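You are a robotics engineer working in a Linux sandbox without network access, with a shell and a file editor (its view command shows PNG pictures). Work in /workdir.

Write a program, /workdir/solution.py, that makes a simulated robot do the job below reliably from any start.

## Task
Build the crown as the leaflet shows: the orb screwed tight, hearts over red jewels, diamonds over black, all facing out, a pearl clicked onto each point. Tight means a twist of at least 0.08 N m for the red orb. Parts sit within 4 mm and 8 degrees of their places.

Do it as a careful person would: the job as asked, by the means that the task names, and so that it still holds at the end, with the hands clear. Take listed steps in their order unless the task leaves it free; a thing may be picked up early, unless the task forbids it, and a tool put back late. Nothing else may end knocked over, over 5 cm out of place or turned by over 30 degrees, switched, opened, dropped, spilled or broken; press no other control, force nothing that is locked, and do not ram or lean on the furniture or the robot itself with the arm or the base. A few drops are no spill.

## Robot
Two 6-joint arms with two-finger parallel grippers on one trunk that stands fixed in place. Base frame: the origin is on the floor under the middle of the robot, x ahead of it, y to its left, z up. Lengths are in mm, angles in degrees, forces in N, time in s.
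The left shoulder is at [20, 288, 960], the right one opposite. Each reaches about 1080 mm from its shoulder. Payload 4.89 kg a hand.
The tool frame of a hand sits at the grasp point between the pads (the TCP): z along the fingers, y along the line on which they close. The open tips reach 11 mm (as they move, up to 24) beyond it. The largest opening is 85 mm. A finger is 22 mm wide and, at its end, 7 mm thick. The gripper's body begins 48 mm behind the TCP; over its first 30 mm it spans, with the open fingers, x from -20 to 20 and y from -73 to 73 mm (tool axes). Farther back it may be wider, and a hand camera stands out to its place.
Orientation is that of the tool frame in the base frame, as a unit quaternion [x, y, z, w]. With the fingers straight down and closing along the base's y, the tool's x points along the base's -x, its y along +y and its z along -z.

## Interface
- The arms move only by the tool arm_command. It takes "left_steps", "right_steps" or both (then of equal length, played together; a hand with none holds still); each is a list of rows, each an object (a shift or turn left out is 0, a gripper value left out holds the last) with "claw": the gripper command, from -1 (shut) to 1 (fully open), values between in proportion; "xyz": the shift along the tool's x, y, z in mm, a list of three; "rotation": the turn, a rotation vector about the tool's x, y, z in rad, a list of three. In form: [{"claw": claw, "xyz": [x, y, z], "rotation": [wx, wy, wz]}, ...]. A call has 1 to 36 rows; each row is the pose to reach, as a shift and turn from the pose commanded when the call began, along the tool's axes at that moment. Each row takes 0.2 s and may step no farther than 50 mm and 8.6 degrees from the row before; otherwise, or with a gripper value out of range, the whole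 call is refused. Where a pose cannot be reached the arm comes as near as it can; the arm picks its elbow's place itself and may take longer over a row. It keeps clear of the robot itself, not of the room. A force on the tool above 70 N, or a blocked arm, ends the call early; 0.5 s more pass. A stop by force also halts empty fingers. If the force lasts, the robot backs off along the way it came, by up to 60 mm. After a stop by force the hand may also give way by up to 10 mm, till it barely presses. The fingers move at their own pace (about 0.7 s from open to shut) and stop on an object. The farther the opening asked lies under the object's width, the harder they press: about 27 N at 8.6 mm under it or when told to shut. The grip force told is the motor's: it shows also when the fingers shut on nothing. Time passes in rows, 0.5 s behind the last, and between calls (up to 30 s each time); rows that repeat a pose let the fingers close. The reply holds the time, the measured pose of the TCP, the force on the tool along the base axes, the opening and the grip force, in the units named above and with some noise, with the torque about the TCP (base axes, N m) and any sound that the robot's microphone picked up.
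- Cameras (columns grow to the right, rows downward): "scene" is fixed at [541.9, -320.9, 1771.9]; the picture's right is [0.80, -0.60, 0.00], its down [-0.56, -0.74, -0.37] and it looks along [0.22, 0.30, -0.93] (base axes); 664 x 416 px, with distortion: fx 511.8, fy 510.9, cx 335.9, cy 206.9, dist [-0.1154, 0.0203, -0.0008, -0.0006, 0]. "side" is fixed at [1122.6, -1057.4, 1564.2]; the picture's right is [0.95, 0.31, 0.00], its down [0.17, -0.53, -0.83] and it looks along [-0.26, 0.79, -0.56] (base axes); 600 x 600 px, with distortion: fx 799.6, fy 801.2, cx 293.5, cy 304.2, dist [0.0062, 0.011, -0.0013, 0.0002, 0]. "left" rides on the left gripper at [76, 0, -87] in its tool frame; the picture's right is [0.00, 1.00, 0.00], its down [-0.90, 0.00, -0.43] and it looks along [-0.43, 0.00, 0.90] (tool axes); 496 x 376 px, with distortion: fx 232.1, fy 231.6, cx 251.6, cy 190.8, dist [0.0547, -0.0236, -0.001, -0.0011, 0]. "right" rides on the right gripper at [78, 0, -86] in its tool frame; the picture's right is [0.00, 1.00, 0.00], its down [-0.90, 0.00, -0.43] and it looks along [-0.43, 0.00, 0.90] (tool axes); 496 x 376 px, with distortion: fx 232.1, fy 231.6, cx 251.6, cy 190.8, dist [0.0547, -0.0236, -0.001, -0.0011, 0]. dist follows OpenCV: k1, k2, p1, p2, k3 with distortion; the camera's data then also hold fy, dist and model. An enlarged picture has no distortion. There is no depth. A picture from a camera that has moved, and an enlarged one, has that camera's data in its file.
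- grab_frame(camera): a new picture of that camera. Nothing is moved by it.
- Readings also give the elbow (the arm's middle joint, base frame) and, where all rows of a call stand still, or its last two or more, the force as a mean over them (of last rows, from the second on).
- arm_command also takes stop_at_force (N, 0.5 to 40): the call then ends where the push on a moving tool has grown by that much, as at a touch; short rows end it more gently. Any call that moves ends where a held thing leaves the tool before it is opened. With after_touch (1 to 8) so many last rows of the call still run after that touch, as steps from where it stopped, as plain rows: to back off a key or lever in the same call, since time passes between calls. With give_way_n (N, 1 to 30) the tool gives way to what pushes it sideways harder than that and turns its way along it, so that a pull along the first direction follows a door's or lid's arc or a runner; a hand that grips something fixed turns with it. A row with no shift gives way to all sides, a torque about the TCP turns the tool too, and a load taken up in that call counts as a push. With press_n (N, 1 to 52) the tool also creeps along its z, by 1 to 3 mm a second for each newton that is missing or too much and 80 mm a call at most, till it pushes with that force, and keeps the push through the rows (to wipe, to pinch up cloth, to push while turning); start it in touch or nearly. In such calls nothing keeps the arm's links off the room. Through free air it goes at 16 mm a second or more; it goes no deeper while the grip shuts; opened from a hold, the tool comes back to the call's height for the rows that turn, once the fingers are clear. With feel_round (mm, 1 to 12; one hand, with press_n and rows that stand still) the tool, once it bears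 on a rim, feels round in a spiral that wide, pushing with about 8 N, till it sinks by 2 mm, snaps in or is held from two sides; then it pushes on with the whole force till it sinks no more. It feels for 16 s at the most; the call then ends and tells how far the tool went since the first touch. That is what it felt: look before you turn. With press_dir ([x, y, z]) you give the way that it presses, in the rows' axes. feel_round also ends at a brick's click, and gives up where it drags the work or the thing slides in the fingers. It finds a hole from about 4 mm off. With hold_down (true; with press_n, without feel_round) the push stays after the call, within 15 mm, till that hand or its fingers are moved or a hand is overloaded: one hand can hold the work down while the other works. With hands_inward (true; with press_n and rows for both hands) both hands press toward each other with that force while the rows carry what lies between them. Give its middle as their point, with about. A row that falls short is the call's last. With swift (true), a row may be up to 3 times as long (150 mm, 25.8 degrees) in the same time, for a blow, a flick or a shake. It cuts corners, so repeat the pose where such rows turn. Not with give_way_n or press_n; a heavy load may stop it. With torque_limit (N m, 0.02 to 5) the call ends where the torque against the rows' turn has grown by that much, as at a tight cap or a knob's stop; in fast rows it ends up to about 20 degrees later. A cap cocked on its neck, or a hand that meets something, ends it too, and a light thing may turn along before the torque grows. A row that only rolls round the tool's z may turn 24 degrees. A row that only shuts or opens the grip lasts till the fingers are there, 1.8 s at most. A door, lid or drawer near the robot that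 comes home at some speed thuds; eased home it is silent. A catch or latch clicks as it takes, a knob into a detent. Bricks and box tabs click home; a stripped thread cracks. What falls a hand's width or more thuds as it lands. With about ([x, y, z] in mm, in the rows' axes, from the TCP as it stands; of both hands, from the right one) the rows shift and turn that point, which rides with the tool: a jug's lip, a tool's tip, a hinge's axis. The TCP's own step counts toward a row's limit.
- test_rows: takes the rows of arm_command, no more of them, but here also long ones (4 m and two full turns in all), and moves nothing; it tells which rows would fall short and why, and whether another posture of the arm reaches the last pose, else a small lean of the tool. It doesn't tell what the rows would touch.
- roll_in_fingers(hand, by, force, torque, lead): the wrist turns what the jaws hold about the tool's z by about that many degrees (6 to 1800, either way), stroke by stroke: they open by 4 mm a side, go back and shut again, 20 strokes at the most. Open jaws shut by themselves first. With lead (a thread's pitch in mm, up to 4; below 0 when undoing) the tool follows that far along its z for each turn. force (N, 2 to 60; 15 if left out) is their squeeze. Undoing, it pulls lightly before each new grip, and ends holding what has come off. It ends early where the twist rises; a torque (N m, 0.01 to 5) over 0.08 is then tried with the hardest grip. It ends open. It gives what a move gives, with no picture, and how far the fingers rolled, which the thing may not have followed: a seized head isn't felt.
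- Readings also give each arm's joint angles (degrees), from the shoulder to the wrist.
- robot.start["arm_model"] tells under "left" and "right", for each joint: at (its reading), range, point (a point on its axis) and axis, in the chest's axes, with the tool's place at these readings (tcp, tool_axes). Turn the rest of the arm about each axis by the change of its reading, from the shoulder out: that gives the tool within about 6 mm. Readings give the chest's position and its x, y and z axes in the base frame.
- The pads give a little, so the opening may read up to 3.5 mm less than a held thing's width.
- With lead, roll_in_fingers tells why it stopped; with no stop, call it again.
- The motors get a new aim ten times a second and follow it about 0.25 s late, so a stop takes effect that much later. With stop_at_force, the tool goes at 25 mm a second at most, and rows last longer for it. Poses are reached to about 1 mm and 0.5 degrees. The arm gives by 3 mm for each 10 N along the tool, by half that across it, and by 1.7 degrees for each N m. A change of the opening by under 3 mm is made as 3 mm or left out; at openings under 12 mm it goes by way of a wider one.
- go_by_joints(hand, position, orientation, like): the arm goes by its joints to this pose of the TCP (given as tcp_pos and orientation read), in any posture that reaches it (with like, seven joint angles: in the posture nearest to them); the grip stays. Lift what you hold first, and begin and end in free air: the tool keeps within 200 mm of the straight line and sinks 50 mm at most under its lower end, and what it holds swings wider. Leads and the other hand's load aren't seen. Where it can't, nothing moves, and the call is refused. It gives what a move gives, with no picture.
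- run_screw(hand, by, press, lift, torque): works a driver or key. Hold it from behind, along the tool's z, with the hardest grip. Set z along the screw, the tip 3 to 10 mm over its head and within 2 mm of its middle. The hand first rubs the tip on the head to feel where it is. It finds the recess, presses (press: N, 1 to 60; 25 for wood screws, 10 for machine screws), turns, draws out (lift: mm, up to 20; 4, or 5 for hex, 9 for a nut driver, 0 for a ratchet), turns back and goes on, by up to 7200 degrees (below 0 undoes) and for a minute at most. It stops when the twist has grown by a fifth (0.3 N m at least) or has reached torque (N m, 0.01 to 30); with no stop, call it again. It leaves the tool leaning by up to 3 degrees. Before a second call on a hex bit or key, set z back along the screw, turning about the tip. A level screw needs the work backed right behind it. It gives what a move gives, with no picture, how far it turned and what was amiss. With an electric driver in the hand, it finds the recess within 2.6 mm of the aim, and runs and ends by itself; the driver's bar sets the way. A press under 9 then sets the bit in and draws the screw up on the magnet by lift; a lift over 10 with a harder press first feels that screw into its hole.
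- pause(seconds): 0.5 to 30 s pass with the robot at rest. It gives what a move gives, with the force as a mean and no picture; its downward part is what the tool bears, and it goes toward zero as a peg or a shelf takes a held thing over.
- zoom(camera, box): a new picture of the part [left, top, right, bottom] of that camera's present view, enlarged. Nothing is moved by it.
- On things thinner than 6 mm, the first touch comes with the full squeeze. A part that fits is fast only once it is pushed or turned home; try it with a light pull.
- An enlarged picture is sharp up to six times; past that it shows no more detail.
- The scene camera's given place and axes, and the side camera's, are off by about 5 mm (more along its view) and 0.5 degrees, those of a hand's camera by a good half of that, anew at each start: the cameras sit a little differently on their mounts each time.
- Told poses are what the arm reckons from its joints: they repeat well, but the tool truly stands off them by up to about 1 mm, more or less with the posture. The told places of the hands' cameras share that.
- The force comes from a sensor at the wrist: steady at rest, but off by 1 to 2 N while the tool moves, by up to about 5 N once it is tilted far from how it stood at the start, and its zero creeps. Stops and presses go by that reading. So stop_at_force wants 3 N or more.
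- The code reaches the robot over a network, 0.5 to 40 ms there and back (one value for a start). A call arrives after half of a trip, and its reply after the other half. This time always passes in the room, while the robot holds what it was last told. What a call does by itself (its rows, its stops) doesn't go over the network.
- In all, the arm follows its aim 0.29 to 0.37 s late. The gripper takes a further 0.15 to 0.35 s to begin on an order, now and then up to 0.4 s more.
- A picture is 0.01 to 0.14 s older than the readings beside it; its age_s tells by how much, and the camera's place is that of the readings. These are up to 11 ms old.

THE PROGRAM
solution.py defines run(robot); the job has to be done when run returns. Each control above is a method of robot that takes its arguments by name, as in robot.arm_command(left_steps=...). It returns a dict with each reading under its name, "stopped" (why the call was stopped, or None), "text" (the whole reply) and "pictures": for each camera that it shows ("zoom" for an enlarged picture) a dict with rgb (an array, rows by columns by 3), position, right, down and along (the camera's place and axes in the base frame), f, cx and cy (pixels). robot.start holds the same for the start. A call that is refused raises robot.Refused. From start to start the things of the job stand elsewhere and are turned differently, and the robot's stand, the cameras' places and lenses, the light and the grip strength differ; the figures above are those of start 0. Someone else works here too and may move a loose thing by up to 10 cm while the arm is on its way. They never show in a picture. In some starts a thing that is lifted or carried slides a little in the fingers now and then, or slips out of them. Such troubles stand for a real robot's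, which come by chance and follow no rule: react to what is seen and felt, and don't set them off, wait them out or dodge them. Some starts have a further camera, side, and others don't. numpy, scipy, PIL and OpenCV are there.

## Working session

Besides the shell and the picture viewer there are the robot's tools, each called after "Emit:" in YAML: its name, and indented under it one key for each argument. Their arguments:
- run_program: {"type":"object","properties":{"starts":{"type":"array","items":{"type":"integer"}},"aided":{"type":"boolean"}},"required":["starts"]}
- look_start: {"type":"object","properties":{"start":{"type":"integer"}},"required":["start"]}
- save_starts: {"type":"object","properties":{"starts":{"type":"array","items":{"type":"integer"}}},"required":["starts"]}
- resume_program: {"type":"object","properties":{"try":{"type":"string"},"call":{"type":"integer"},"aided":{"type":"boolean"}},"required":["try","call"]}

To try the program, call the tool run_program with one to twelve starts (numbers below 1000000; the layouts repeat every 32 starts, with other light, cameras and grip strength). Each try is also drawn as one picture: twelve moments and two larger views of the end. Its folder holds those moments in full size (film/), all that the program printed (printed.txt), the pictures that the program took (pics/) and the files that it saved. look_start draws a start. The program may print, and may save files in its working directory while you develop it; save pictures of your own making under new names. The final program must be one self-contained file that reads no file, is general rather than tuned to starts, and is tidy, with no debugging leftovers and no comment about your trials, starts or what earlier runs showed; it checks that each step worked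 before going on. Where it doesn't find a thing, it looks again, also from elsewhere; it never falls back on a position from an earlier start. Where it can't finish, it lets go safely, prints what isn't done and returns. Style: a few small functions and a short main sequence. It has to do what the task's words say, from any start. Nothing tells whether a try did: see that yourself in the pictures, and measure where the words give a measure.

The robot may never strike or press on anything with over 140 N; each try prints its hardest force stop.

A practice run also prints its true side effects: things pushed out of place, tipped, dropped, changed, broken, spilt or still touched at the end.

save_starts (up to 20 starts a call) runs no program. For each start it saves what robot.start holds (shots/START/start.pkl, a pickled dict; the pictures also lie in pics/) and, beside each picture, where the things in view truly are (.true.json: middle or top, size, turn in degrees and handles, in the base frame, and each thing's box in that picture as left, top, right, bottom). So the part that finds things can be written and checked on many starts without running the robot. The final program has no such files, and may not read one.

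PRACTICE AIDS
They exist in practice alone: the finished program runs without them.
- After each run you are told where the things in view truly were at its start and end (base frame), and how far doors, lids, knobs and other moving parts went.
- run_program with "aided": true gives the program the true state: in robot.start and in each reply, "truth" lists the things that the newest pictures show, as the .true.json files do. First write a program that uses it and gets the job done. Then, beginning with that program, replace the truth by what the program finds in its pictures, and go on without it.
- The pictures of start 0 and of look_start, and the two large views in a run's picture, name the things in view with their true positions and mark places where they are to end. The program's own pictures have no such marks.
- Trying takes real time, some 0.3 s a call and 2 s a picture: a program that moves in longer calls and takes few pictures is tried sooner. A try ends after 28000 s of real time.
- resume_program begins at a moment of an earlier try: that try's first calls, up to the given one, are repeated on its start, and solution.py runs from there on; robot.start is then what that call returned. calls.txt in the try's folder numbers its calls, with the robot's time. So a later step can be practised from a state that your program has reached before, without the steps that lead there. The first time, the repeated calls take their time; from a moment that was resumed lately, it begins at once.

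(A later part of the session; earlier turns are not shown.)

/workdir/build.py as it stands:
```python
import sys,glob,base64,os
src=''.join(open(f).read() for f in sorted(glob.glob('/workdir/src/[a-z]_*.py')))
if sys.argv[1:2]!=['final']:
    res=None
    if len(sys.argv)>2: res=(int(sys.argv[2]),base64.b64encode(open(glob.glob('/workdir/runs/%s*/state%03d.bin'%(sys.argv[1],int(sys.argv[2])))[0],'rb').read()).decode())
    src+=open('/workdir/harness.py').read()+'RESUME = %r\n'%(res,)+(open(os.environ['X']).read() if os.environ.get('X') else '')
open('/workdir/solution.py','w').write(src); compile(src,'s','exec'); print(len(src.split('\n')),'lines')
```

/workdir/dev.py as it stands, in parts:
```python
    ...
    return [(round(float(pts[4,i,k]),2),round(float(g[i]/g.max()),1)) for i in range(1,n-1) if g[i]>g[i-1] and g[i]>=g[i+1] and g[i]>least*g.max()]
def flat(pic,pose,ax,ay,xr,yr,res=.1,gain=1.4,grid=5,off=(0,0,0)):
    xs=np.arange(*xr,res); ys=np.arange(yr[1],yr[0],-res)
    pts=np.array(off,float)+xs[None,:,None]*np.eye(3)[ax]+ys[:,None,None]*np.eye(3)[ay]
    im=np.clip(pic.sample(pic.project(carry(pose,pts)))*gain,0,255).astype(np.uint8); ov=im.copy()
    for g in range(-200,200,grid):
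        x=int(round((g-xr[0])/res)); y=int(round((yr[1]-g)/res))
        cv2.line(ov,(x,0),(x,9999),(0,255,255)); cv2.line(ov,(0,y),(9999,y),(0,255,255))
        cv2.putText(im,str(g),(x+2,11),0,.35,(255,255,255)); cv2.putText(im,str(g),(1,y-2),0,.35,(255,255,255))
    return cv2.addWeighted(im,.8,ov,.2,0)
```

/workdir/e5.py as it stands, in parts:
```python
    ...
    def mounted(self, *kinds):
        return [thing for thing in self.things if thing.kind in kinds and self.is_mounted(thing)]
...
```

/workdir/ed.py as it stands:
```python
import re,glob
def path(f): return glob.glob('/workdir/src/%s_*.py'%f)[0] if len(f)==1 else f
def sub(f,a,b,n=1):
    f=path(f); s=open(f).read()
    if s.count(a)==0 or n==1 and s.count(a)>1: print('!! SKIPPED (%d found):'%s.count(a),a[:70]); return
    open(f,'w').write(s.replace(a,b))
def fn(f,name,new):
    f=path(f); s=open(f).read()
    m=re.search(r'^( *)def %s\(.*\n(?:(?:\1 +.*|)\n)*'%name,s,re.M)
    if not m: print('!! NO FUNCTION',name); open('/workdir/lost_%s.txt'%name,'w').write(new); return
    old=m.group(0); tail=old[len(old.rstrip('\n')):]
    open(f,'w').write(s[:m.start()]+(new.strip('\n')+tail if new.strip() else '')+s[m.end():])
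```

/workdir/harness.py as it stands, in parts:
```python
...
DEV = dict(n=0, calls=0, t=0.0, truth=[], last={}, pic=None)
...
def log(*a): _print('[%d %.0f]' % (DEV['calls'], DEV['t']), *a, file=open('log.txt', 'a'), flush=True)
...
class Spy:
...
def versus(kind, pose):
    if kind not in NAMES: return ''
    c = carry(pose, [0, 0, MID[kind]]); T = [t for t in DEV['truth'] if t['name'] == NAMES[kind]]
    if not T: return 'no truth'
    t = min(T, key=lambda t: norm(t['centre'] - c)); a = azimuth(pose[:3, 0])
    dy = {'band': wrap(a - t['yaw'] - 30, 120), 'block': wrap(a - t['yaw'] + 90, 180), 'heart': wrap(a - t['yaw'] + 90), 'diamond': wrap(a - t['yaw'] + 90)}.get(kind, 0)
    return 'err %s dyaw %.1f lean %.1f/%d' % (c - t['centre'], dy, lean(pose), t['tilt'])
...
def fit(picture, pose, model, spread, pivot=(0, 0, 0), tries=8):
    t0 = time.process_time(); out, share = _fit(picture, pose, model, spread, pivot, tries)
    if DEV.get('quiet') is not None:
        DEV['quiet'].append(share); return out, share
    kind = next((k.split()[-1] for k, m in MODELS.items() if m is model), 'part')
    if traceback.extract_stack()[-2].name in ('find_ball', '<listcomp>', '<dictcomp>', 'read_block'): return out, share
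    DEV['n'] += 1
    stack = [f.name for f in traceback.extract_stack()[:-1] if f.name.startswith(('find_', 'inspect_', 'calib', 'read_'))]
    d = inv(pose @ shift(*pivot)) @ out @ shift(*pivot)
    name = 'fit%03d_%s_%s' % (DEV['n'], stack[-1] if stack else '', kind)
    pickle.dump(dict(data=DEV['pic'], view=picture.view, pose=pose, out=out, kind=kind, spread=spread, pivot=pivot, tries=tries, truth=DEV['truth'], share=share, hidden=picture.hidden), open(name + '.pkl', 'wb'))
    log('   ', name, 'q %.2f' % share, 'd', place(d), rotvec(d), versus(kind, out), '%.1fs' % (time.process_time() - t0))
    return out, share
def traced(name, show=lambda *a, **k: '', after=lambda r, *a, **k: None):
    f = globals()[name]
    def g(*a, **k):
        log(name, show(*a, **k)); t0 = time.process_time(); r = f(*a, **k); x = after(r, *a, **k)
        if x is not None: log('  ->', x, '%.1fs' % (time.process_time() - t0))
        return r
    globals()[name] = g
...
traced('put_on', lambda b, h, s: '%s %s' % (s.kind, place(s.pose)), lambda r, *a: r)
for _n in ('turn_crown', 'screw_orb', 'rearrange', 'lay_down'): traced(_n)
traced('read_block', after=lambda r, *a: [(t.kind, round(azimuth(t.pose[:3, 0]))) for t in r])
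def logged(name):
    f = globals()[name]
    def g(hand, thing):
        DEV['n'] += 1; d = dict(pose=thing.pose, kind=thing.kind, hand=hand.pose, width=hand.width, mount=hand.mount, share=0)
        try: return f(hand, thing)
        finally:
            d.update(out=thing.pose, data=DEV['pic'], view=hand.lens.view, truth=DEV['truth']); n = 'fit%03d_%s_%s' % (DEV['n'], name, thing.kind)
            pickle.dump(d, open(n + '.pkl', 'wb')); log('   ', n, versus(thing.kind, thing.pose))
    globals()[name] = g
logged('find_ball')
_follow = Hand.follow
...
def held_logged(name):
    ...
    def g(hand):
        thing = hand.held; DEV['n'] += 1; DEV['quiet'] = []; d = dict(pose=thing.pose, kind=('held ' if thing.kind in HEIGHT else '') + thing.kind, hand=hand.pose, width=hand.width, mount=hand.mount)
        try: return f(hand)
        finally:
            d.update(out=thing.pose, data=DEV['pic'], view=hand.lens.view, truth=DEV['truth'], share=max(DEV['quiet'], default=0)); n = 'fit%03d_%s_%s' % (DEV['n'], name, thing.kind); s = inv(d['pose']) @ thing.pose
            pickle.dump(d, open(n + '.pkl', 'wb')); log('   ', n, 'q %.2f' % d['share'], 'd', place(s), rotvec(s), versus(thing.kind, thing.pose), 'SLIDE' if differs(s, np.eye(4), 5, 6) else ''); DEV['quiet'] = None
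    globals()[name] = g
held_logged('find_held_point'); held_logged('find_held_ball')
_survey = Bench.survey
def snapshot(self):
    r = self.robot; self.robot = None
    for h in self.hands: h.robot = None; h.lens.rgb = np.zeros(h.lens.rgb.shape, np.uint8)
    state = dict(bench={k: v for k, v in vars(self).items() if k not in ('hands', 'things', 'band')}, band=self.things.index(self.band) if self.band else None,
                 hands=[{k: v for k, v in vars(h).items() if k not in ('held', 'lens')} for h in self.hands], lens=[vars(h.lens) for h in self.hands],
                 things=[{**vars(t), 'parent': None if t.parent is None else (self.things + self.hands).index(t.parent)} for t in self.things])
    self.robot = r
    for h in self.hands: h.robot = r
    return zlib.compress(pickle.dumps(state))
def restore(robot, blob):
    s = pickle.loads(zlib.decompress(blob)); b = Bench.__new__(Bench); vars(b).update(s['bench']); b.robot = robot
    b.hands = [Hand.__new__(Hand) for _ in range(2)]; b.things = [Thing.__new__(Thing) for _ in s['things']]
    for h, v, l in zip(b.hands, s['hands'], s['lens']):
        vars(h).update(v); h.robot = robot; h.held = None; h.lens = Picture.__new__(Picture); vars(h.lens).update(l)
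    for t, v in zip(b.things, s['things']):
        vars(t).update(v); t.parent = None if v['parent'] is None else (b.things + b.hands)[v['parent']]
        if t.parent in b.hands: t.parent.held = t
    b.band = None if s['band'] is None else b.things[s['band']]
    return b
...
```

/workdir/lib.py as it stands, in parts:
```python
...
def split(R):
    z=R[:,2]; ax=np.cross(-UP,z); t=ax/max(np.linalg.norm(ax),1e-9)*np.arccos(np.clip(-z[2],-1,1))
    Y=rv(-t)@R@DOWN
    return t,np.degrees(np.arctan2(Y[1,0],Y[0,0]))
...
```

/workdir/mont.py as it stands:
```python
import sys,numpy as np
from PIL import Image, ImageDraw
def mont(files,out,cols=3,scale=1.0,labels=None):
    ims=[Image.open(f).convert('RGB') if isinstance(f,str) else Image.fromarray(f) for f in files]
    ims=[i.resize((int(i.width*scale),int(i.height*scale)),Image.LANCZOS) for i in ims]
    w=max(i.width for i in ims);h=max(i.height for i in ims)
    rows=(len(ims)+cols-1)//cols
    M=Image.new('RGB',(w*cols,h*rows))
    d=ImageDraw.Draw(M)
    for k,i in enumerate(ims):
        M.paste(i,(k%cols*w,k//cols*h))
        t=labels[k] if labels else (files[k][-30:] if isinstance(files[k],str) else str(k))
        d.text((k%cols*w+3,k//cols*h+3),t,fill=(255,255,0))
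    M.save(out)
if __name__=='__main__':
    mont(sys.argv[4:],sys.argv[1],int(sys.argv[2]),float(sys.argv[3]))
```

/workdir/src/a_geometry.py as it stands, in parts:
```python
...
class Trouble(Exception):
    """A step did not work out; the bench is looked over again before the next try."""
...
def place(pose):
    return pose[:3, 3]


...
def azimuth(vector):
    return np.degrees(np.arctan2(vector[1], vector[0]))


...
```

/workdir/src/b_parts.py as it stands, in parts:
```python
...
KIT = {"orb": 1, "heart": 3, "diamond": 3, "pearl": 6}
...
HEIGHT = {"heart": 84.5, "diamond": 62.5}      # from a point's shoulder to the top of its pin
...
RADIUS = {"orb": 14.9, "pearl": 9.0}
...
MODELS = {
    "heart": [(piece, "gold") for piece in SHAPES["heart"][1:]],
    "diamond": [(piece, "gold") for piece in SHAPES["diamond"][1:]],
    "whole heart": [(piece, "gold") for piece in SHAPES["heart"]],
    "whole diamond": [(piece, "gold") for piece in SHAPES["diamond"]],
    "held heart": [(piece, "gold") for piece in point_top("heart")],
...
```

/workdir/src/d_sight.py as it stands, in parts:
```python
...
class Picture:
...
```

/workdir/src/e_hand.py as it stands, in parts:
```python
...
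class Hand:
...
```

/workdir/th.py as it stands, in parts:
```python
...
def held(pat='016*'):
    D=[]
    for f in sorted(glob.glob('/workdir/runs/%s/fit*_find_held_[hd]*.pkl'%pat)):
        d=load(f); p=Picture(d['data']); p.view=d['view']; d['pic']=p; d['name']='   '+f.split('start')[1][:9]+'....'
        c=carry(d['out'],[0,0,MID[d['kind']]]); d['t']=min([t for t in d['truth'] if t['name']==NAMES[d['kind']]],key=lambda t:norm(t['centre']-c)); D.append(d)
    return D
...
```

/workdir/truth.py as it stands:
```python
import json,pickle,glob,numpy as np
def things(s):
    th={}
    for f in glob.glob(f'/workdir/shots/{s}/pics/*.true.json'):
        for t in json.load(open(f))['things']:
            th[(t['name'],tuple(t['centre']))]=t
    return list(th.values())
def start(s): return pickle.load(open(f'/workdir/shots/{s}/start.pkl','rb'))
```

View /workdir/v/a.png

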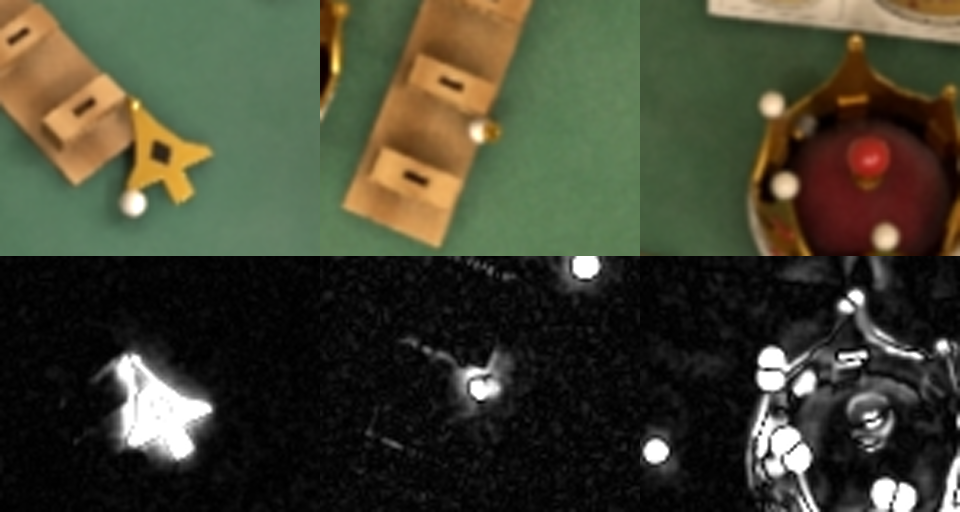

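```bash
cd /workdir && export OMP_NUM_THREADS=1 && sed -i 's/^def flat(/def flatview(/' dev.py && python3 t_stray.py
```

```text
020_start38 [('short diamond point', [740.0, -220.0, 747.0], -104.0, 82)]
[(array([ 716., -200.,  746.]), np.float64(-19.999999999999993)), (array([ 724., -212.,  746.]), np.float64(70.0)), (array([ 740., -210.,  746.]), np.float64(160.0))] 1.2402453422546387
021_start106 [('pearl', [820.0, -187.0, 755.0], -88.0, 139)]
[(array([ 818., -184.,  746.]), np.float64(0.0))] 0.07391762733459473
021_start122 [('crown band', [908.0, -10.0, 776.0], -137.0, 0), ('tall heart point', [983.0, 7.0, 818.0], 103.0, 0), ('short diamond point', [833.0, -26.0, 807.0], -77.0, 0), ('tall heart point', [885.0, -83.0, 818.0], -17.0, 0), ('short diamond point', [930.0, 64.0, 807.0], 163.0, 0), ('tall heart point', [856.0, 47.0, 818.0], -137.0, 0), ('pearl', [833.0, -26.0, 852.0], -69.0, 0), ('pearl', [856.0, 47.0, 874.0], -17.0, 0), ('pearl', [930.0, 64.0, 852.0], -125.0, 0), ('pearl', [961.0, 42.0, 766.0], 94.0, 72), ('pearl', [885.0, -83.0, 874.0], -24.0, 0), ('red orb', [908.0, -10.0, 823.0], 11.0, 0)]
[(array([884., -30., 746.]), np.float64(0.0))] 0.06442928314208984
```

View /workdir/v/a.png

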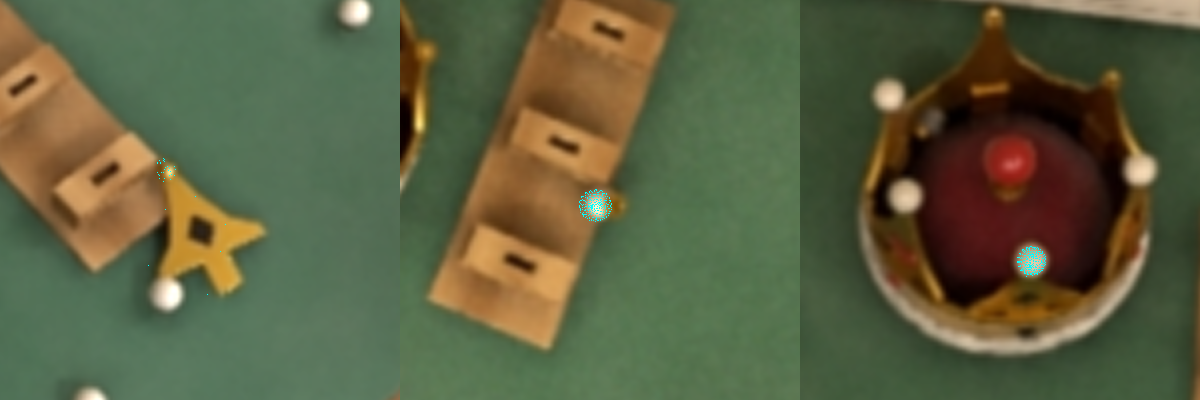

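```bash
cd /workdir && export OMP_NUM_THREADS=1 && cat > e8.py <<'EOF'
from ed import *
H='/workdir/harness.py'
sub(H,"kind = next((k.split()[-1] for k, m in MODELS.items() if m is model), 'part')","full = next((k for k, m in MODELS.items() if m is model), 'part'); kind = full.split()[-1]")
sub(H,"out=out, kind=kind, spread","out=out, kind=full, spread")
sub(H,"('find_ball', '<listcomp>', '<dictcomp>', 'read_block')","('find_ball', '<listcomp>', '<dictcomp>', '<genexpr>', 'read_block')")
sub(H,"for _n in ('turn_crown', 'screw_orb', 'rearrange', 'lay_down'): traced(_n)","for _n in ('turn_crown', 'screw_orb', 'rearrange', 'lay_down', 'put_aside'): traced(_n)\ntraced('spot_stray', lambda p, e, k, t: k, lambda r, *a: [(place(p), round(azimuth(p[:3, 2]))) for p in r])")
sub(H,"    def g(hand, thing):\n        DEV['n'] += 1; d = dict(pose=thing.pose, kind=thing.kind,","    def g(hand, thing, *more):\n        DEV['n'] += 1; DEV['quiet'] = []; d = dict(pose=thing.pose, kind=('whole ' if thing.kind in HEIGHT else '') + thing.kind,")
sub(H,"try: return f(hand, thing)\n","try: return f(hand, thing, *more)\n")
sub(H,"d.update(out=thing.pose, data=DEV['pic'], view=hand.lens.view, truth=DEV['truth']); n =","d.update(out=thing.pose, data=DEV['pic'], view=hand.lens.view, truth=DEV['truth'], share=max(DEV['quiet'][thing.kind in RADIUS:], default=0), shares=DEV['quiet']); DEV['quiet'] = None; n =")
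sub(H,"log('   ', n, versus(thing.kind, thing.pose))","log('   ', n, 'q %.2f' % d['share'], versus(thing.kind, thing.pose))")
sub(H,"logged('find_ball')","logged('find_ball'); logged('find_fallen')")
sub(H,"kind=('held ' if thing.kind in HEIGHT else '') + thing.kind, hand=hand.pose","kind={'find_held_point': 'held ', 'find_hanging_point': 'whole '}.get(name, '') + thing.kind, hand=hand.pose")
sub(H,"held_logged('find_held_ball')","held_logged('find_held_ball'); held_logged('find_hanging_point')")
sub(H,"state = dict(bench={k: v for k, v in vars(self).items() if k not in ('hands', 'things', 'band')},","state = dict(bench={k: v for k, v in vars(self).items() if k not in ('hands', 'things', 'band', 'earlier')}, earlier=self.earlier and {**vars(self.earlier), 'rgb': self.earlier.rgb.round().astype(np.uint8)},")
sub(H,"    b.band = None if","    b.earlier = None\n    if s['earlier']: b.earlier = Picture.__new__(Picture); vars(b.earlier).update(s['earlier']); b.earlier.rgb = b.earlier.rgb.astype(np.float32)\n    b.band = None if")
EOF
python3 e8.py
cat > x_drop.py <<'EOF'
# forced drops: PLAN maps a kind to the numbers of the takes after which the fingers let go on the way
PLAN = globals().get('PLAN', {'heart': 1, 'diamond': 1, 'pearl': 0, 'orb': 0}); STOP = globals().get('STOP', 'pearl')
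_travel = Hand.travel; _fol = Hand.follow
def travel(self, goal, cloud, opening=None):
    t = self.held
    if t and 'rng' not in DEV:
        DEV['rng'] = rng = np.random.default_rng(int(self.robot.start['pictures']['scene']['rgb'].sum()) % 10000)
        DEV['plan'] = {k: set(rng.choice(KIT[k], n, replace=False).tolist()) for k, n in PLAN.items()}; log('plan', DEV['plan'])
    if t and not getattr(t, 'carried', False) and (t.kind in RADIUS or abs(t.local[1, 0]) > 0.8):
        t.carried = True; k = len(DEV['bench'].mounted(t.kind))
        if k in DEV['plan'][t.kind]:
            DEV['plan'][t.kind].remove(k); DEV['drop'] = DEV['rng'].uniform(*globals().get('PART', (0.05, 0.55)))
    _travel(self, goal, cloud, opening)
def follow2(self, poses, opening=None, **limits):
    if DEV.get('drop') and self.held:
        n = max(1, int(len(poses) * DEV.pop('drop'))); _fol(self, poses[:n]); _fol(self, [self.aim], self.width + 6); _fol(self, [self.aim] * 3, 0)
        log('FORCED DROP', self.held.kind, place(self.held.pose)); raise Trouble('forced drop')
    return _fol(self, poses, opening, **limits)
Hand.travel, Hand.follow = travel, follow2
_jobs = jobs_left
def jobs_left(bench):
    DEV['bench'] = bench
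    return [j for j in _jobs(bench) if j != STOP]
EOF
X=x_drop.py python3 build.py; cat mock.py | head -60
```

```text
1618 lines
from dev import *
import truth as T, builtins, dis, types
def undefined():
    def walk(c):
        for i in dis.get_instructions(c):
            if i.opname=='LOAD_GLOBAL' and i.argval not in globals() and not hasattr(builtins,i.argval): print('UNDEFINED',i.argval,c.co_name)
        for k in c.co_consts:
            if isinstance(k,types.CodeType): walk(k)
    walk(compile(''.join(open(f).read() for f in sorted(glob.glob('/workdir/src/[a-z]_*.py'))),'s','exec'))
import dev
def world(s,rng):
    W=[];pts=[]
    for t in T.things(s):
        c=np.array(t['centre']); n=t['name']
        if 'point' in n: pts.append(Thing('heart' if 'heart' in n else 'diamond',shift(c[0],c[1],767)@yaw(t['yaw']-90)))
        if 'crown' in n: W.append(Thing('band',shift(c[0],c[1],740)@yaw(t['yaw']+30)))
        if n=='pearl': W.append(Thing('pearl',shift(c[0],c[1],751)))
        if 'orb' in n: W.append(Thing('orb',shift(c[0],c[1],755)@yaw(t['yaw']+180)@shift(4)@pitch(82.5)))
    for p in pts:
        near=[q for q in pts if norm(place(q.pose)-place(p.pose))<80]
        if len(near)==3:
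            b=Thing('block',raised(p.pose,-27)); W.append(b)
            for q in near: q.attach(b)
    return W+pts
class Fake:
    Refused=ZeroDivisionError
    def __init__(s,n):
        s.start=T.start(n); s.rows=0; s.calls=0; s.pics=0; s.w={'left':85,'right':85}; s.P={}; s.snap=False; s.tz=0; s.turned=0
        for h in s.w:
            P=shift(*s.start[h+'_tcp_pos']); P[:3,:3]=Rotation.from_quat(s.start[h+'_orientation']).as_matrix(); s.P[h]=P
    def arm_command(s,**kw):
        h='left' if 'left_steps' in kw else 'right'; rows=kw[h+'_steps']; s.rows+=len(rows); s.calls+=1; P0=s.P[h]; sd=1 if h=='left' else -1; stopped=None
        for r in rows:
            P=P0@shift(*r['xyz'])@spin(np.degrees(r['rotation'])); d=inv(s.P[h])@P
            assert norm(place(d))<=50 and norm(rotvec(d))<=8.6,('step',place(d),norm(rotvec(d)))
            st,roll,_=posture(sd,P); assert st<813 and abs(roll)<174 and abs(roll-posture(sd,s.P[h])[1])<30,('reach',st,roll,place(P))
            s.P[h]=P
            if 'claw' in r:
                w=(r['claw']+1)*42.5; s.w[h]=w if w>0 else 29
            if 'torque_limit' in kw:
                s.turned+=norm(rotvec(d))
                if s.turned>1150: stopped='torque'; break
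        s.tz=s.tz+.1 if len(rows)==2 else 0
        return {h+'_tcp_pos':place(s.P[h]).copy(),h+'_orientation':Rotation.from_matrix(s.P[h][:3,:3]).as_quat(),h+'_width':s.w[h],h+'_force':[0,0,0],h+'_wrist_torque':[0,0,s.tz],'text':'heard: snap','stopped':stopped}
    def grab_frame(s,camera): s.pics+=1; return s.start
    def zoom(s,camera,box): s.pics+=1; return {'pictures':{'zoom':s.start['pictures']['left']}}
def trial(n,verbose=False):
    R=Fake(n); W=world(n,None); ev=[]; g=dev.__dict__
    pic=Picture(R.start['pictures']['scene']); F=spot_things(pic); cl,sp=spot_clutter(pic,F)
    c=[place(t.pose) for t in W if t.kind=='band'][0]; err=c-[place(t.pose) for t in F if t.kind=='band'][0]; cl=cl+err; sp=sp+err
    b=[t for t in W if t.kind=='block']; ax=b[0].pose[:3,0]+b[1].pose[:3,0]; ax/=norm(ax); lat=np.cross([0,0,1],-ax)
    cl=cl[((cl-c)@-ax>110)|((cl-c)@lat<-520)|(cl[:,2]>1010)]
    def survey(self):
        self.park(); R.pics+=1
        if not self.things:
            self.things=W; self.band=[t for t in W if t.kind=='band'][0]; self.clutter=cl; self.open_places=sp
            for k in b: self.view(carry(k.pose,[0,0,30]),[wrap(azimuth(k.pose[:3,0]),180)+t for t in(-35,35,145,215)],40)
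        if not self.band.seen: self.inspect_band()
    Bench.survey=survey
    g['fit']=lambda picture,pose,*a,**k:(pose,1); g['read_jewels']=lambda *a:None
```

Emit:
run_program:
  starts: [127,128,130,133,135,140]
  aided: true

```text
start 127: the program ran to its end; ended at 1116 s after 446 calls; force stops 0; side effects: none; picture: runs/022_start127/film.png
truly, at the start (base frame, mm): crown band middle [876.0, 81.0, 776.0], turned -2.0 degrees; tall heart point middle [789.0, 266.0, 799.0], turned -102.0 degrees; short diamond point middle [751.0, -69.0, 788.0], turned -89.0 degrees; tall heart point middle [926.0, 237.0, 799.0], turned -102.0 degrees; short diamond point middle [857.0, 251.0, 788.0], turned -102.0 degrees; tall heart point middle [891.0, -67.0, 799.0], turned -89.0 degrees; short diamond point middle [821.0, -68.0, 788.0], turned -89.0 degrees; pearl middle [767.0, 429.0, 750.0], turned 108.0 degrees; pearl middle [747.0, 7.0, 750.0], turned -55.0 degrees; pearl middle [725.0, 345.0, 750.0], turned 24.0 degrees; pearl middle [729.0, 113.0, 750.0], turned 157.0 degrees; pearl middle [640.0, 145.0, 750.0], turned -77.0 degrees; pearl middle [689.0, -162.0, 750.0], turned -34.0 degrees; red orb middle [838.0, -149.0, 754.0], turned 105.0 degrees; slotted block middle [821.0, -68.0, 753.0], turned -89.0 degrees; rib section middle [688.0, -421.0, 754.0], turned -82.0 degrees
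truly, at the end (base frame, mm): crown band middle [877.0, 82.0, 776.0], turned -133.0 degrees; tall heart point middle [822.0, 134.0, 818.0], turned -133.0 degrees; short diamond point middle [804.0, 60.0, 807.0], turned -73.0 degrees; tall heart point middle [859.0, 7.0, 818.0], turned -14.0 degrees; short diamond point middle [895.0, 156.0, 807.0], turned 167.0 degrees; tall heart point middle [951.0, 103.0, 818.0], turned 107.0 degrees; short diamond point middle [955.0, -6.0, 744.0], turned 97.0 degrees; pearl middle [767.0, 429.0, 750.0], turned 108.0 degrees; pearl middle [747.0, 7.0, 750.0], turned -55.0 degrees; pearl middle [725.0, 345.0, 750.0], turned 24.0 degrees; pearl middle [729.0, 113.0, 750.0], turned 157.0 degrees; pearl middle [640.0, 145.0, 750.0], turned -77.0 degrees; pearl middle [689.0, -162.0, 750.0], turned -34.0 degrees; red orb middle [877.0, 82.0, 823.0], turned 80.0 degrees
Trouble: forced drop
Trouble: forced drop
Trouble: no diamond can be brought to the crown
Trouble: no diamond can be brought to the crown
Trouble: no diamond can be brought to the crown
Trouble: no diamond can be brought to the crown
Trouble: no diamond can be brought to the crown
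Trouble: no diamond can be brought to the crown
Trouble: no diamond can be brought to the crown
Trouble: no diamond can be brought to the crown
Trouble: no diamond can be brought to the crown
Trouble: no diamond can be brought to the crown
Trouble: no diamond can be brought to the crown
Not done: diamond

start 128: the program ran to its end; ended at 949 s after 352 calls; force stops 0; side effects: none; picture: runs/022_start128/film.png
truly, at the start (base frame, mm): crown band middle [860.0, -39.0, 776.0], turned 49.0 degrees; tall heart point middle [708.0, 69.0, 799.0], turned -50.0 degrees; short diamond point middle [868.0, -246.0, 788.0], turned -45.0 degrees; tall heart point middle [816.0, 159.0, 799.0], turned -50.0 degrees; short diamond point middle [762.0, 114.0, 788.0], turned -50.0 degrees; tall heart point middle [966.0, -146.0, 799.0], turned -45.0 degrees; short diamond point middle [917.0, -196.0, 788.0], turned -45.0 degrees; pearl middle [556.0, 216.0, 750.0], turned -114.0 degrees; pearl middle [903.0, -314.0, 750.0], turned 83.0 degrees; pearl middle [603.0, 121.0, 750.0], turned -49.0 degrees; pearl middle [945.0, -259.0, 750.0], turned -121.0 degrees; pearl middle [659.0, -129.0, 750.0], turned -48.0 degrees; pearl middle [869.0, -354.0, 750.0], turned 3.0 degrees; red orb middle [698.0, -167.0, 754.0], turned -100.0 degrees; slotted block middle [762.0, 114.0, 753.0], turned -50.0 degrees; slotted block middle [917.0, -196.0, 753.0], turned -45.0 degrees
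truly, at the end (base frame, mm): crown band middle [862.0, -39.0, 776.0], turned 44.0 degrees; tall heart point middle [788.0, -58.0, 818.0], turned -77.0 degrees; short diamond point middle [868.0, -246.0, 788.0], turned -45.0 degrees; tall heart point middle [816.0, 159.0, 799.0], turned -50.0 degrees; short diamond point middle [762.0, 114.0, 788.0], turned -50.0 degrees; tall heart point middle [1073.0, -55.0, 744.0], turned 105.0 degrees; short diamond point middle [917.0, -196.0, 788.0], turned -45.0 degrees; pearl middle [556.0, 216.0, 750.0], turned -114.0 degrees; pearl middle [903.0, -314.0, 750.0], turned 83.0 degrees; pearl middle [603.0, 121.0, 750.0], turned -49.0 degrees; pearl middle [945.0, -259.0, 750.0], turned -121.0 degrees; pearl middle [659.0, -129.0, 750.0], turned -48.0 degrees; pearl middle [869.0, -354.0, 750.0], turned 3.0 degrees; red orb middle [862.0, -39.0, 823.0], turned -150.0 degrees
Trouble: forced drop
Trouble: no heart can be brought to the crown
Trouble: no heart can be brought to the crown
Trouble: no heart can be brought to the crown
Trouble: no heart can be brought to the crown
Trouble: no heart can be brought to the crown
Trouble: no heart can be brought to the crown
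Trouble: no heart can be brought to the crown
Trouble: no heart can be brought to the crown
Trouble: no heart can be brought to the crown
Trouble: no heart can be brought to the crown
Trouble: no heart can be brought to the crown
Trouble: no heart can be brought to the crown
Not done: heart, heart, diamond, diamond, diamond

start 130: the program ran to its end; ended at 1909 s after 712 calls; force stops 0; side effects: crown point on the floor; picture: runs/022_start130/film.png
truly, at the start (base frame, mm): crown band middle [809.0, -77.0, 776.0], turned -178.0 degrees; tall heart point middle [755.0, 149.0, 799.0], turned -69.0 degrees; short diamond point middle [746.0, -244.0, 788.0], turned -91.0 degrees; tall heart point middle [886.0, 199.0, 799.0], turned -69.0 degrees; short diamond point middle [820.0, 174.0, 788.0], turned -69.0 degrees; tall heart point middle [886.0, -246.0, 799.0], turned -91.0 degrees; short diamond point middle [816.0, -245.0, 788.0], turned -91.0 degrees; pearl middle [1036.0, 9.0, 750.0], turned 51.0 degrees; pearl middle [656.0, -131.0, 750.0], turned 144.0 degrees; pearl middle [1009.0, 191.0, 750.0], turned -159.0 degrees; pearl middle [655.0, -194.0, 750.0], turned 20.0 degrees; pearl middle [809.0, 71.0, 750.0], turned 77.0 degrees; pearl middle [785.0, -310.0, 750.0], turned 34.0 degrees; red orb middle [668.0, 4.0, 754.0], turned 151.0 degrees; rib section middle [688.0, -571.0, 754.0], turned -82.0 degrees; slotted block middle [820.0, 174.0, 753.0], turned -69.0 degrees
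truly, at the end (base frame, mm): crown band middle [809.0, -77.0, 776.0], turned 14.0 degrees; tall heart point middle [864.0, -24.0, 818.0], turned 134.0 degrees; short diamond point middle [558.0, -89.0, 4.0], turned 35.0 degrees; tall heart point middle [827.0, -151.0, 818.0], turned 14.0 degrees; short diamond point middle [790.0, -3.0, 807.0], turned -167.0 degrees; tall heart point middle [735.0, -55.0, 818.0], turned -106.0 degrees; short diamond point middle [753.0, -130.0, 807.0], turned -47.0 degrees; pearl middle [1036.0, 9.0, 750.0], turned 51.0 degrees; pearl middle [656.0, -131.0, 750.0], turned 144.0 degrees; pearl middle [1009.0, 191.0, 750.0], turned -159.0 degrees; pearl middle [655.0, -194.0, 750.0], turned 20.0 degrees; pearl middle [809.0, 71.0, 750.0], turned 77.0 degrees; pearl middle [785.0, -310.0, 750.0], turned 34.0 degrees; red orb middle [809.0, -77.0, 823.0], turned 41.0 degrees
Trouble: forced drop
Trouble: forced drop
Trouble: no diamond is to be seen
Trouble: no diamond is to be seen
Trouble: no diamond is to be seen
Trouble: no diamond is to be seen
Trouble: no diamond is to be seen
Trouble: no diamond is to be seen
Trouble: no diamond is to be seen
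Trouble: no diamond is to be seen
Trouble: no diamond is to be seen
Trouble: no diamond is to be seen
Trouble: no diamond is to be seen
Trouble: no diamond is to be seen
Trouble: no diamond is to be seen
Not done: diamond

start 133: the program ran to its end; ended at 1007 s after 402 calls; force stops 0; side effects: none; picture: runs/022_start133/film.png
truly, at the start (base frame, mm): crown band middle [769.0, -62.0, 776.0], turned -33.0 degrees; tall heart point middle [599.0, 19.0, 799.0], turned -33.0 degrees; short diamond point middle [881.0, -228.0, 788.0], turned -44.0 degrees; tall heart point middle [675.0, 136.0, 799.0], turned -33.0 degrees; short diamond point middle [637.0, 77.0, 788.0], turned -33.0 degrees; tall heart point middle [979.0, -128.0, 799.0], turned -44.0 degrees; short diamond point middle [930.0, -178.0, 788.0], turned -44.0 degrees; pearl middle [372.0, 47.0, 750.0], turned 140.0 degrees; pearl middle [547.0, -215.0, 750.0], turned 135.0 degrees; pearl middle [546.0, 127.0, 750.0], turned 69.0 degrees; pearl middle [803.0, -238.0, 750.0], turned -26.0 degrees; pearl middle [468.0, -22.0, 750.0], turned 170.0 degrees; pearl middle [1068.0, -321.0, 750.0], turned 30.0 degrees; red orb middle [558.0, -94.0, 754.0], turned 175.0 degrees; slotted block middle [637.0, 77.0, 753.0], turned -33.0 degrees; leaflet middle [920.0, 178.0, 873.0], turned -47.0 degrees
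truly, at the end (base frame, mm): crown band middle [769.0, -63.0, 776.0], turned -41.0 degrees; tall heart point middle [745.0, 10.0, 818.0], turned -161.0 degrees; short diamond point middle [881.0, -228.0, 788.0], turned -45.0 degrees; tall heart point middle [844.0, -78.0, 818.0], turned 79.0 degrees; short diamond point middle [704.0, 50.0, 745.0], turned -125.0 degrees; tall heart point middle [718.0, -120.0, 818.0], turned -41.0 degrees; short diamond point middle [931.0, -178.0, 788.0], turned -45.0 degrees; pearl middle [372.0, 47.0, 750.0], turned 140.0 degrees; pearl middle [547.0, -215.0, 750.0], turned 135.0 degrees; pearl middle [546.0, 127.0, 750.0], turned 69.0 degrees; pearl middle [803.0, -238.0, 750.0], turned -26.0 degrees; pearl middle [468.0, -22.0, 750.0], turned 170.0 degrees; pearl middle [1068.0, -321.0, 750.0], turned 30.0 degrees; red orb middle [769.0, -63.0, 823.0], turned -163.0 degrees
Trouble: forced drop
Trouble: forced drop
Trouble: no diamond can be brought to the crown
Trouble: no diamond can be brought to the crown
Trouble: no diamond can be brought to the crown
Trouble: no diamond can be brought to the crown
Trouble: no diamond can be brought to the crown
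Trouble: no diamond can be brought to the crown
Trouble: no diamond can be brought to the crown
Trouble: no diamond can be brought to the crown
Trouble: no diamond can be brought to the crown
Trouble: no diamond can be brought to the crown
Trouble: no diamond can be brought to the crown
Trouble: no diamond can be brought to the crown
Not done: diamond, diamond, diamond

start 135: the program ran to its end; ended at 880 s after 356 calls; force stops 0; side effects: none; picture: runs/022_start135/film.png
truly, at the start (base frame, mm): crown band middle [783.0, -73.0, 776.0], turned 71.0 degrees; tall heart point middle [760.0, 98.0, 799.0], turned -91.0 degrees; short diamond point middle [743.0, -296.0, 788.0], turned -85.0 degrees; tall heart point middle [900.0, 96.0, 799.0], turned -91.0 degrees; short diamond point middle [830.0, 97.0, 788.0], turned -91.0 degrees; tall heart point middle [882.0, -283.0, 799.0], turned -85.0 degrees; short diamond point middle [812.0, -289.0, 788.0], turned -85.0 degrees; pearl middle [1009.0, 206.0, 750.0], turned 105.0 degrees; pearl middle [959.0, -320.0, 750.0], turned 122.0 degrees; pearl middle [894.0, 256.0, 750.0], turned -69.0 degrees; pearl middle [1008.0, -23.0, 750.0], turned 177.0 degrees; pearl middle [718.0, 200.0, 750.0], turned 138.0 degrees; pearl middle [877.0, -397.0, 750.0], turned -14.0 degrees; red orb middle [664.0, 206.0, 754.0], turned 29.0 degrees; slotted block middle [812.0, -289.0, 753.0], turned -85.0 degrees; rib section middle [688.0, -571.0, 754.0], turned -82.0 degrees
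truly, at the end (base frame, mm): crown band middle [783.0, -76.0, 776.0], turned 52.0 degrees; tall heart point middle [713.0, -105.0, 818.0], turned -68.0 degrees; short diamond point middle [723.0, -29.0, 807.0], turned -128.0 degrees; tall heart point middle [794.0, 0.0, 818.0], turned 172.0 degrees; short diamond point middle [773.0, -151.0, 807.0], turned -8.0 degrees; tall heart point middle [844.0, -123.0, 818.0], turned 52.0 degrees; short diamond point middle [854.0, -47.0, 807.0], turned 112.0 degrees; pearl middle [1009.0, 206.0, 750.0], turned 105.0 degrees; pearl middle [959.0, -320.0, 750.0], turned 122.0 degrees; pearl middle [894.0, 256.0, 750.0], turned -69.0 degrees; pearl middle [1008.0, -23.0, 750.0], turned 177.0 degrees; pearl middle [718.0, 200.0, 750.0], turned 138.0 degrees; pearl middle [877.0, -397.0, 750.0], turned -14.0 degrees; red orb middle [783.0, -76.0, 823.0], turned 127.0 degrees
Trouble: forced drop
Trouble: forced drop
The crown is built.

start 140: the program ran to its end; ended at 936 s after 339 calls; force stops 0; side effects: none; picture: runs/022_start140/film.png
truly, at the start (base frame, mm): crown band middle [763.0, 83.0, 776.0], turned -3.0 degrees; tall heart point middle [712.0, 276.0, 799.0], turned -99.0 degrees; short diamond point middle [758.0, -102.0, 788.0], turned -94.0 degrees; tall heart point middle [850.0, 255.0, 799.0], turned -99.0 degrees; short diamond point middle [781.0, 266.0, 788.0], turned -99.0 degrees; tall heart point middle [897.0, -111.0, 799.0], turned -94.0 degrees; short diamond point middle [827.0, -106.0, 788.0], turned -94.0 degrees; pearl middle [755.0, 429.0, 750.0], turned -76.0 degrees; pearl middle [905.0, -200.0, 750.0], turned -44.0 degrees; pearl middle [956.0, 179.0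, 750.0], turned 65.0 degrees; pearl middle [853.0, -336.0, 750.0], turned 84.0 degrees; pearl middle [679.0, 394.0, 750.0], turned -19.0 degrees; pearl middle [841.0, -206.0, 750.0], turned -67.0 degrees; red orb middle [932.0, 88.0, 754.0], turned 19.0 degrees; slotted block middle [781.0, 266.0, 753.0], turned -99.0 degrees; slotted block middle [827.0, -106.0, 753.0], turned -94.0 degrees
truly, at the end (base frame, mm): crown band middle [764.0, 83.0, 776.0], turned -32.0 degrees; tall heart point middle [728.0, 150.0, 818.0], turned -152.0 degrees; short diamond point middle [758.0, -102.0, 788.0], turned -93.0 degrees; tall heart point middle [841.0, 81.0, 818.0], turned 89.0 degrees; short diamond point middle [781.0, 266.0, 788.0], turned -99.0 degrees; tall heart point middle [970.0, -59.0, 747.0], turned -44.0 degrees; short diamond point middle [827.0, -106.0, 788.0], turned -93.0 degrees; pearl middle [755.0, 429.0, 750.0], turned -76.0 degrees; pearl middle [905.0, -200.0, 750.0], turned -44.0 degrees; pearl middle [956.0, 179.0, 750.0], turned 65.0 degrees; pearl middle [853.0, -336.0, 750.0], turned 84.0 degrees; pearl middle [679.0, 394.0, 750.0], turned -19.0 degrees; pearl middle [841.0, -206.0, 750.0], turned -67.0 degrees; red orb middle [764.0, 83.0, 823.0], turned 155.0 degrees
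Trouble: forced drop
Trouble: no heart can be brought to the crown
Trouble: no heart can be brought to the crown
Trouble: no heart can be brought to the crown
Trouble: no heart can be brought to the crown
Trouble: no heart can be brought to the crown
Trouble: no heart can be brought to the crown
Trouble: no heart can be brought to the crown
Trouble: no heart can be brought to the crown
Trouble: no heart can be brought to the crown
Trouble: no heart can be brought to the crown
Trouble: no heart can be brought to the crown
Not done: heart, diamond, diamond, diamond
```

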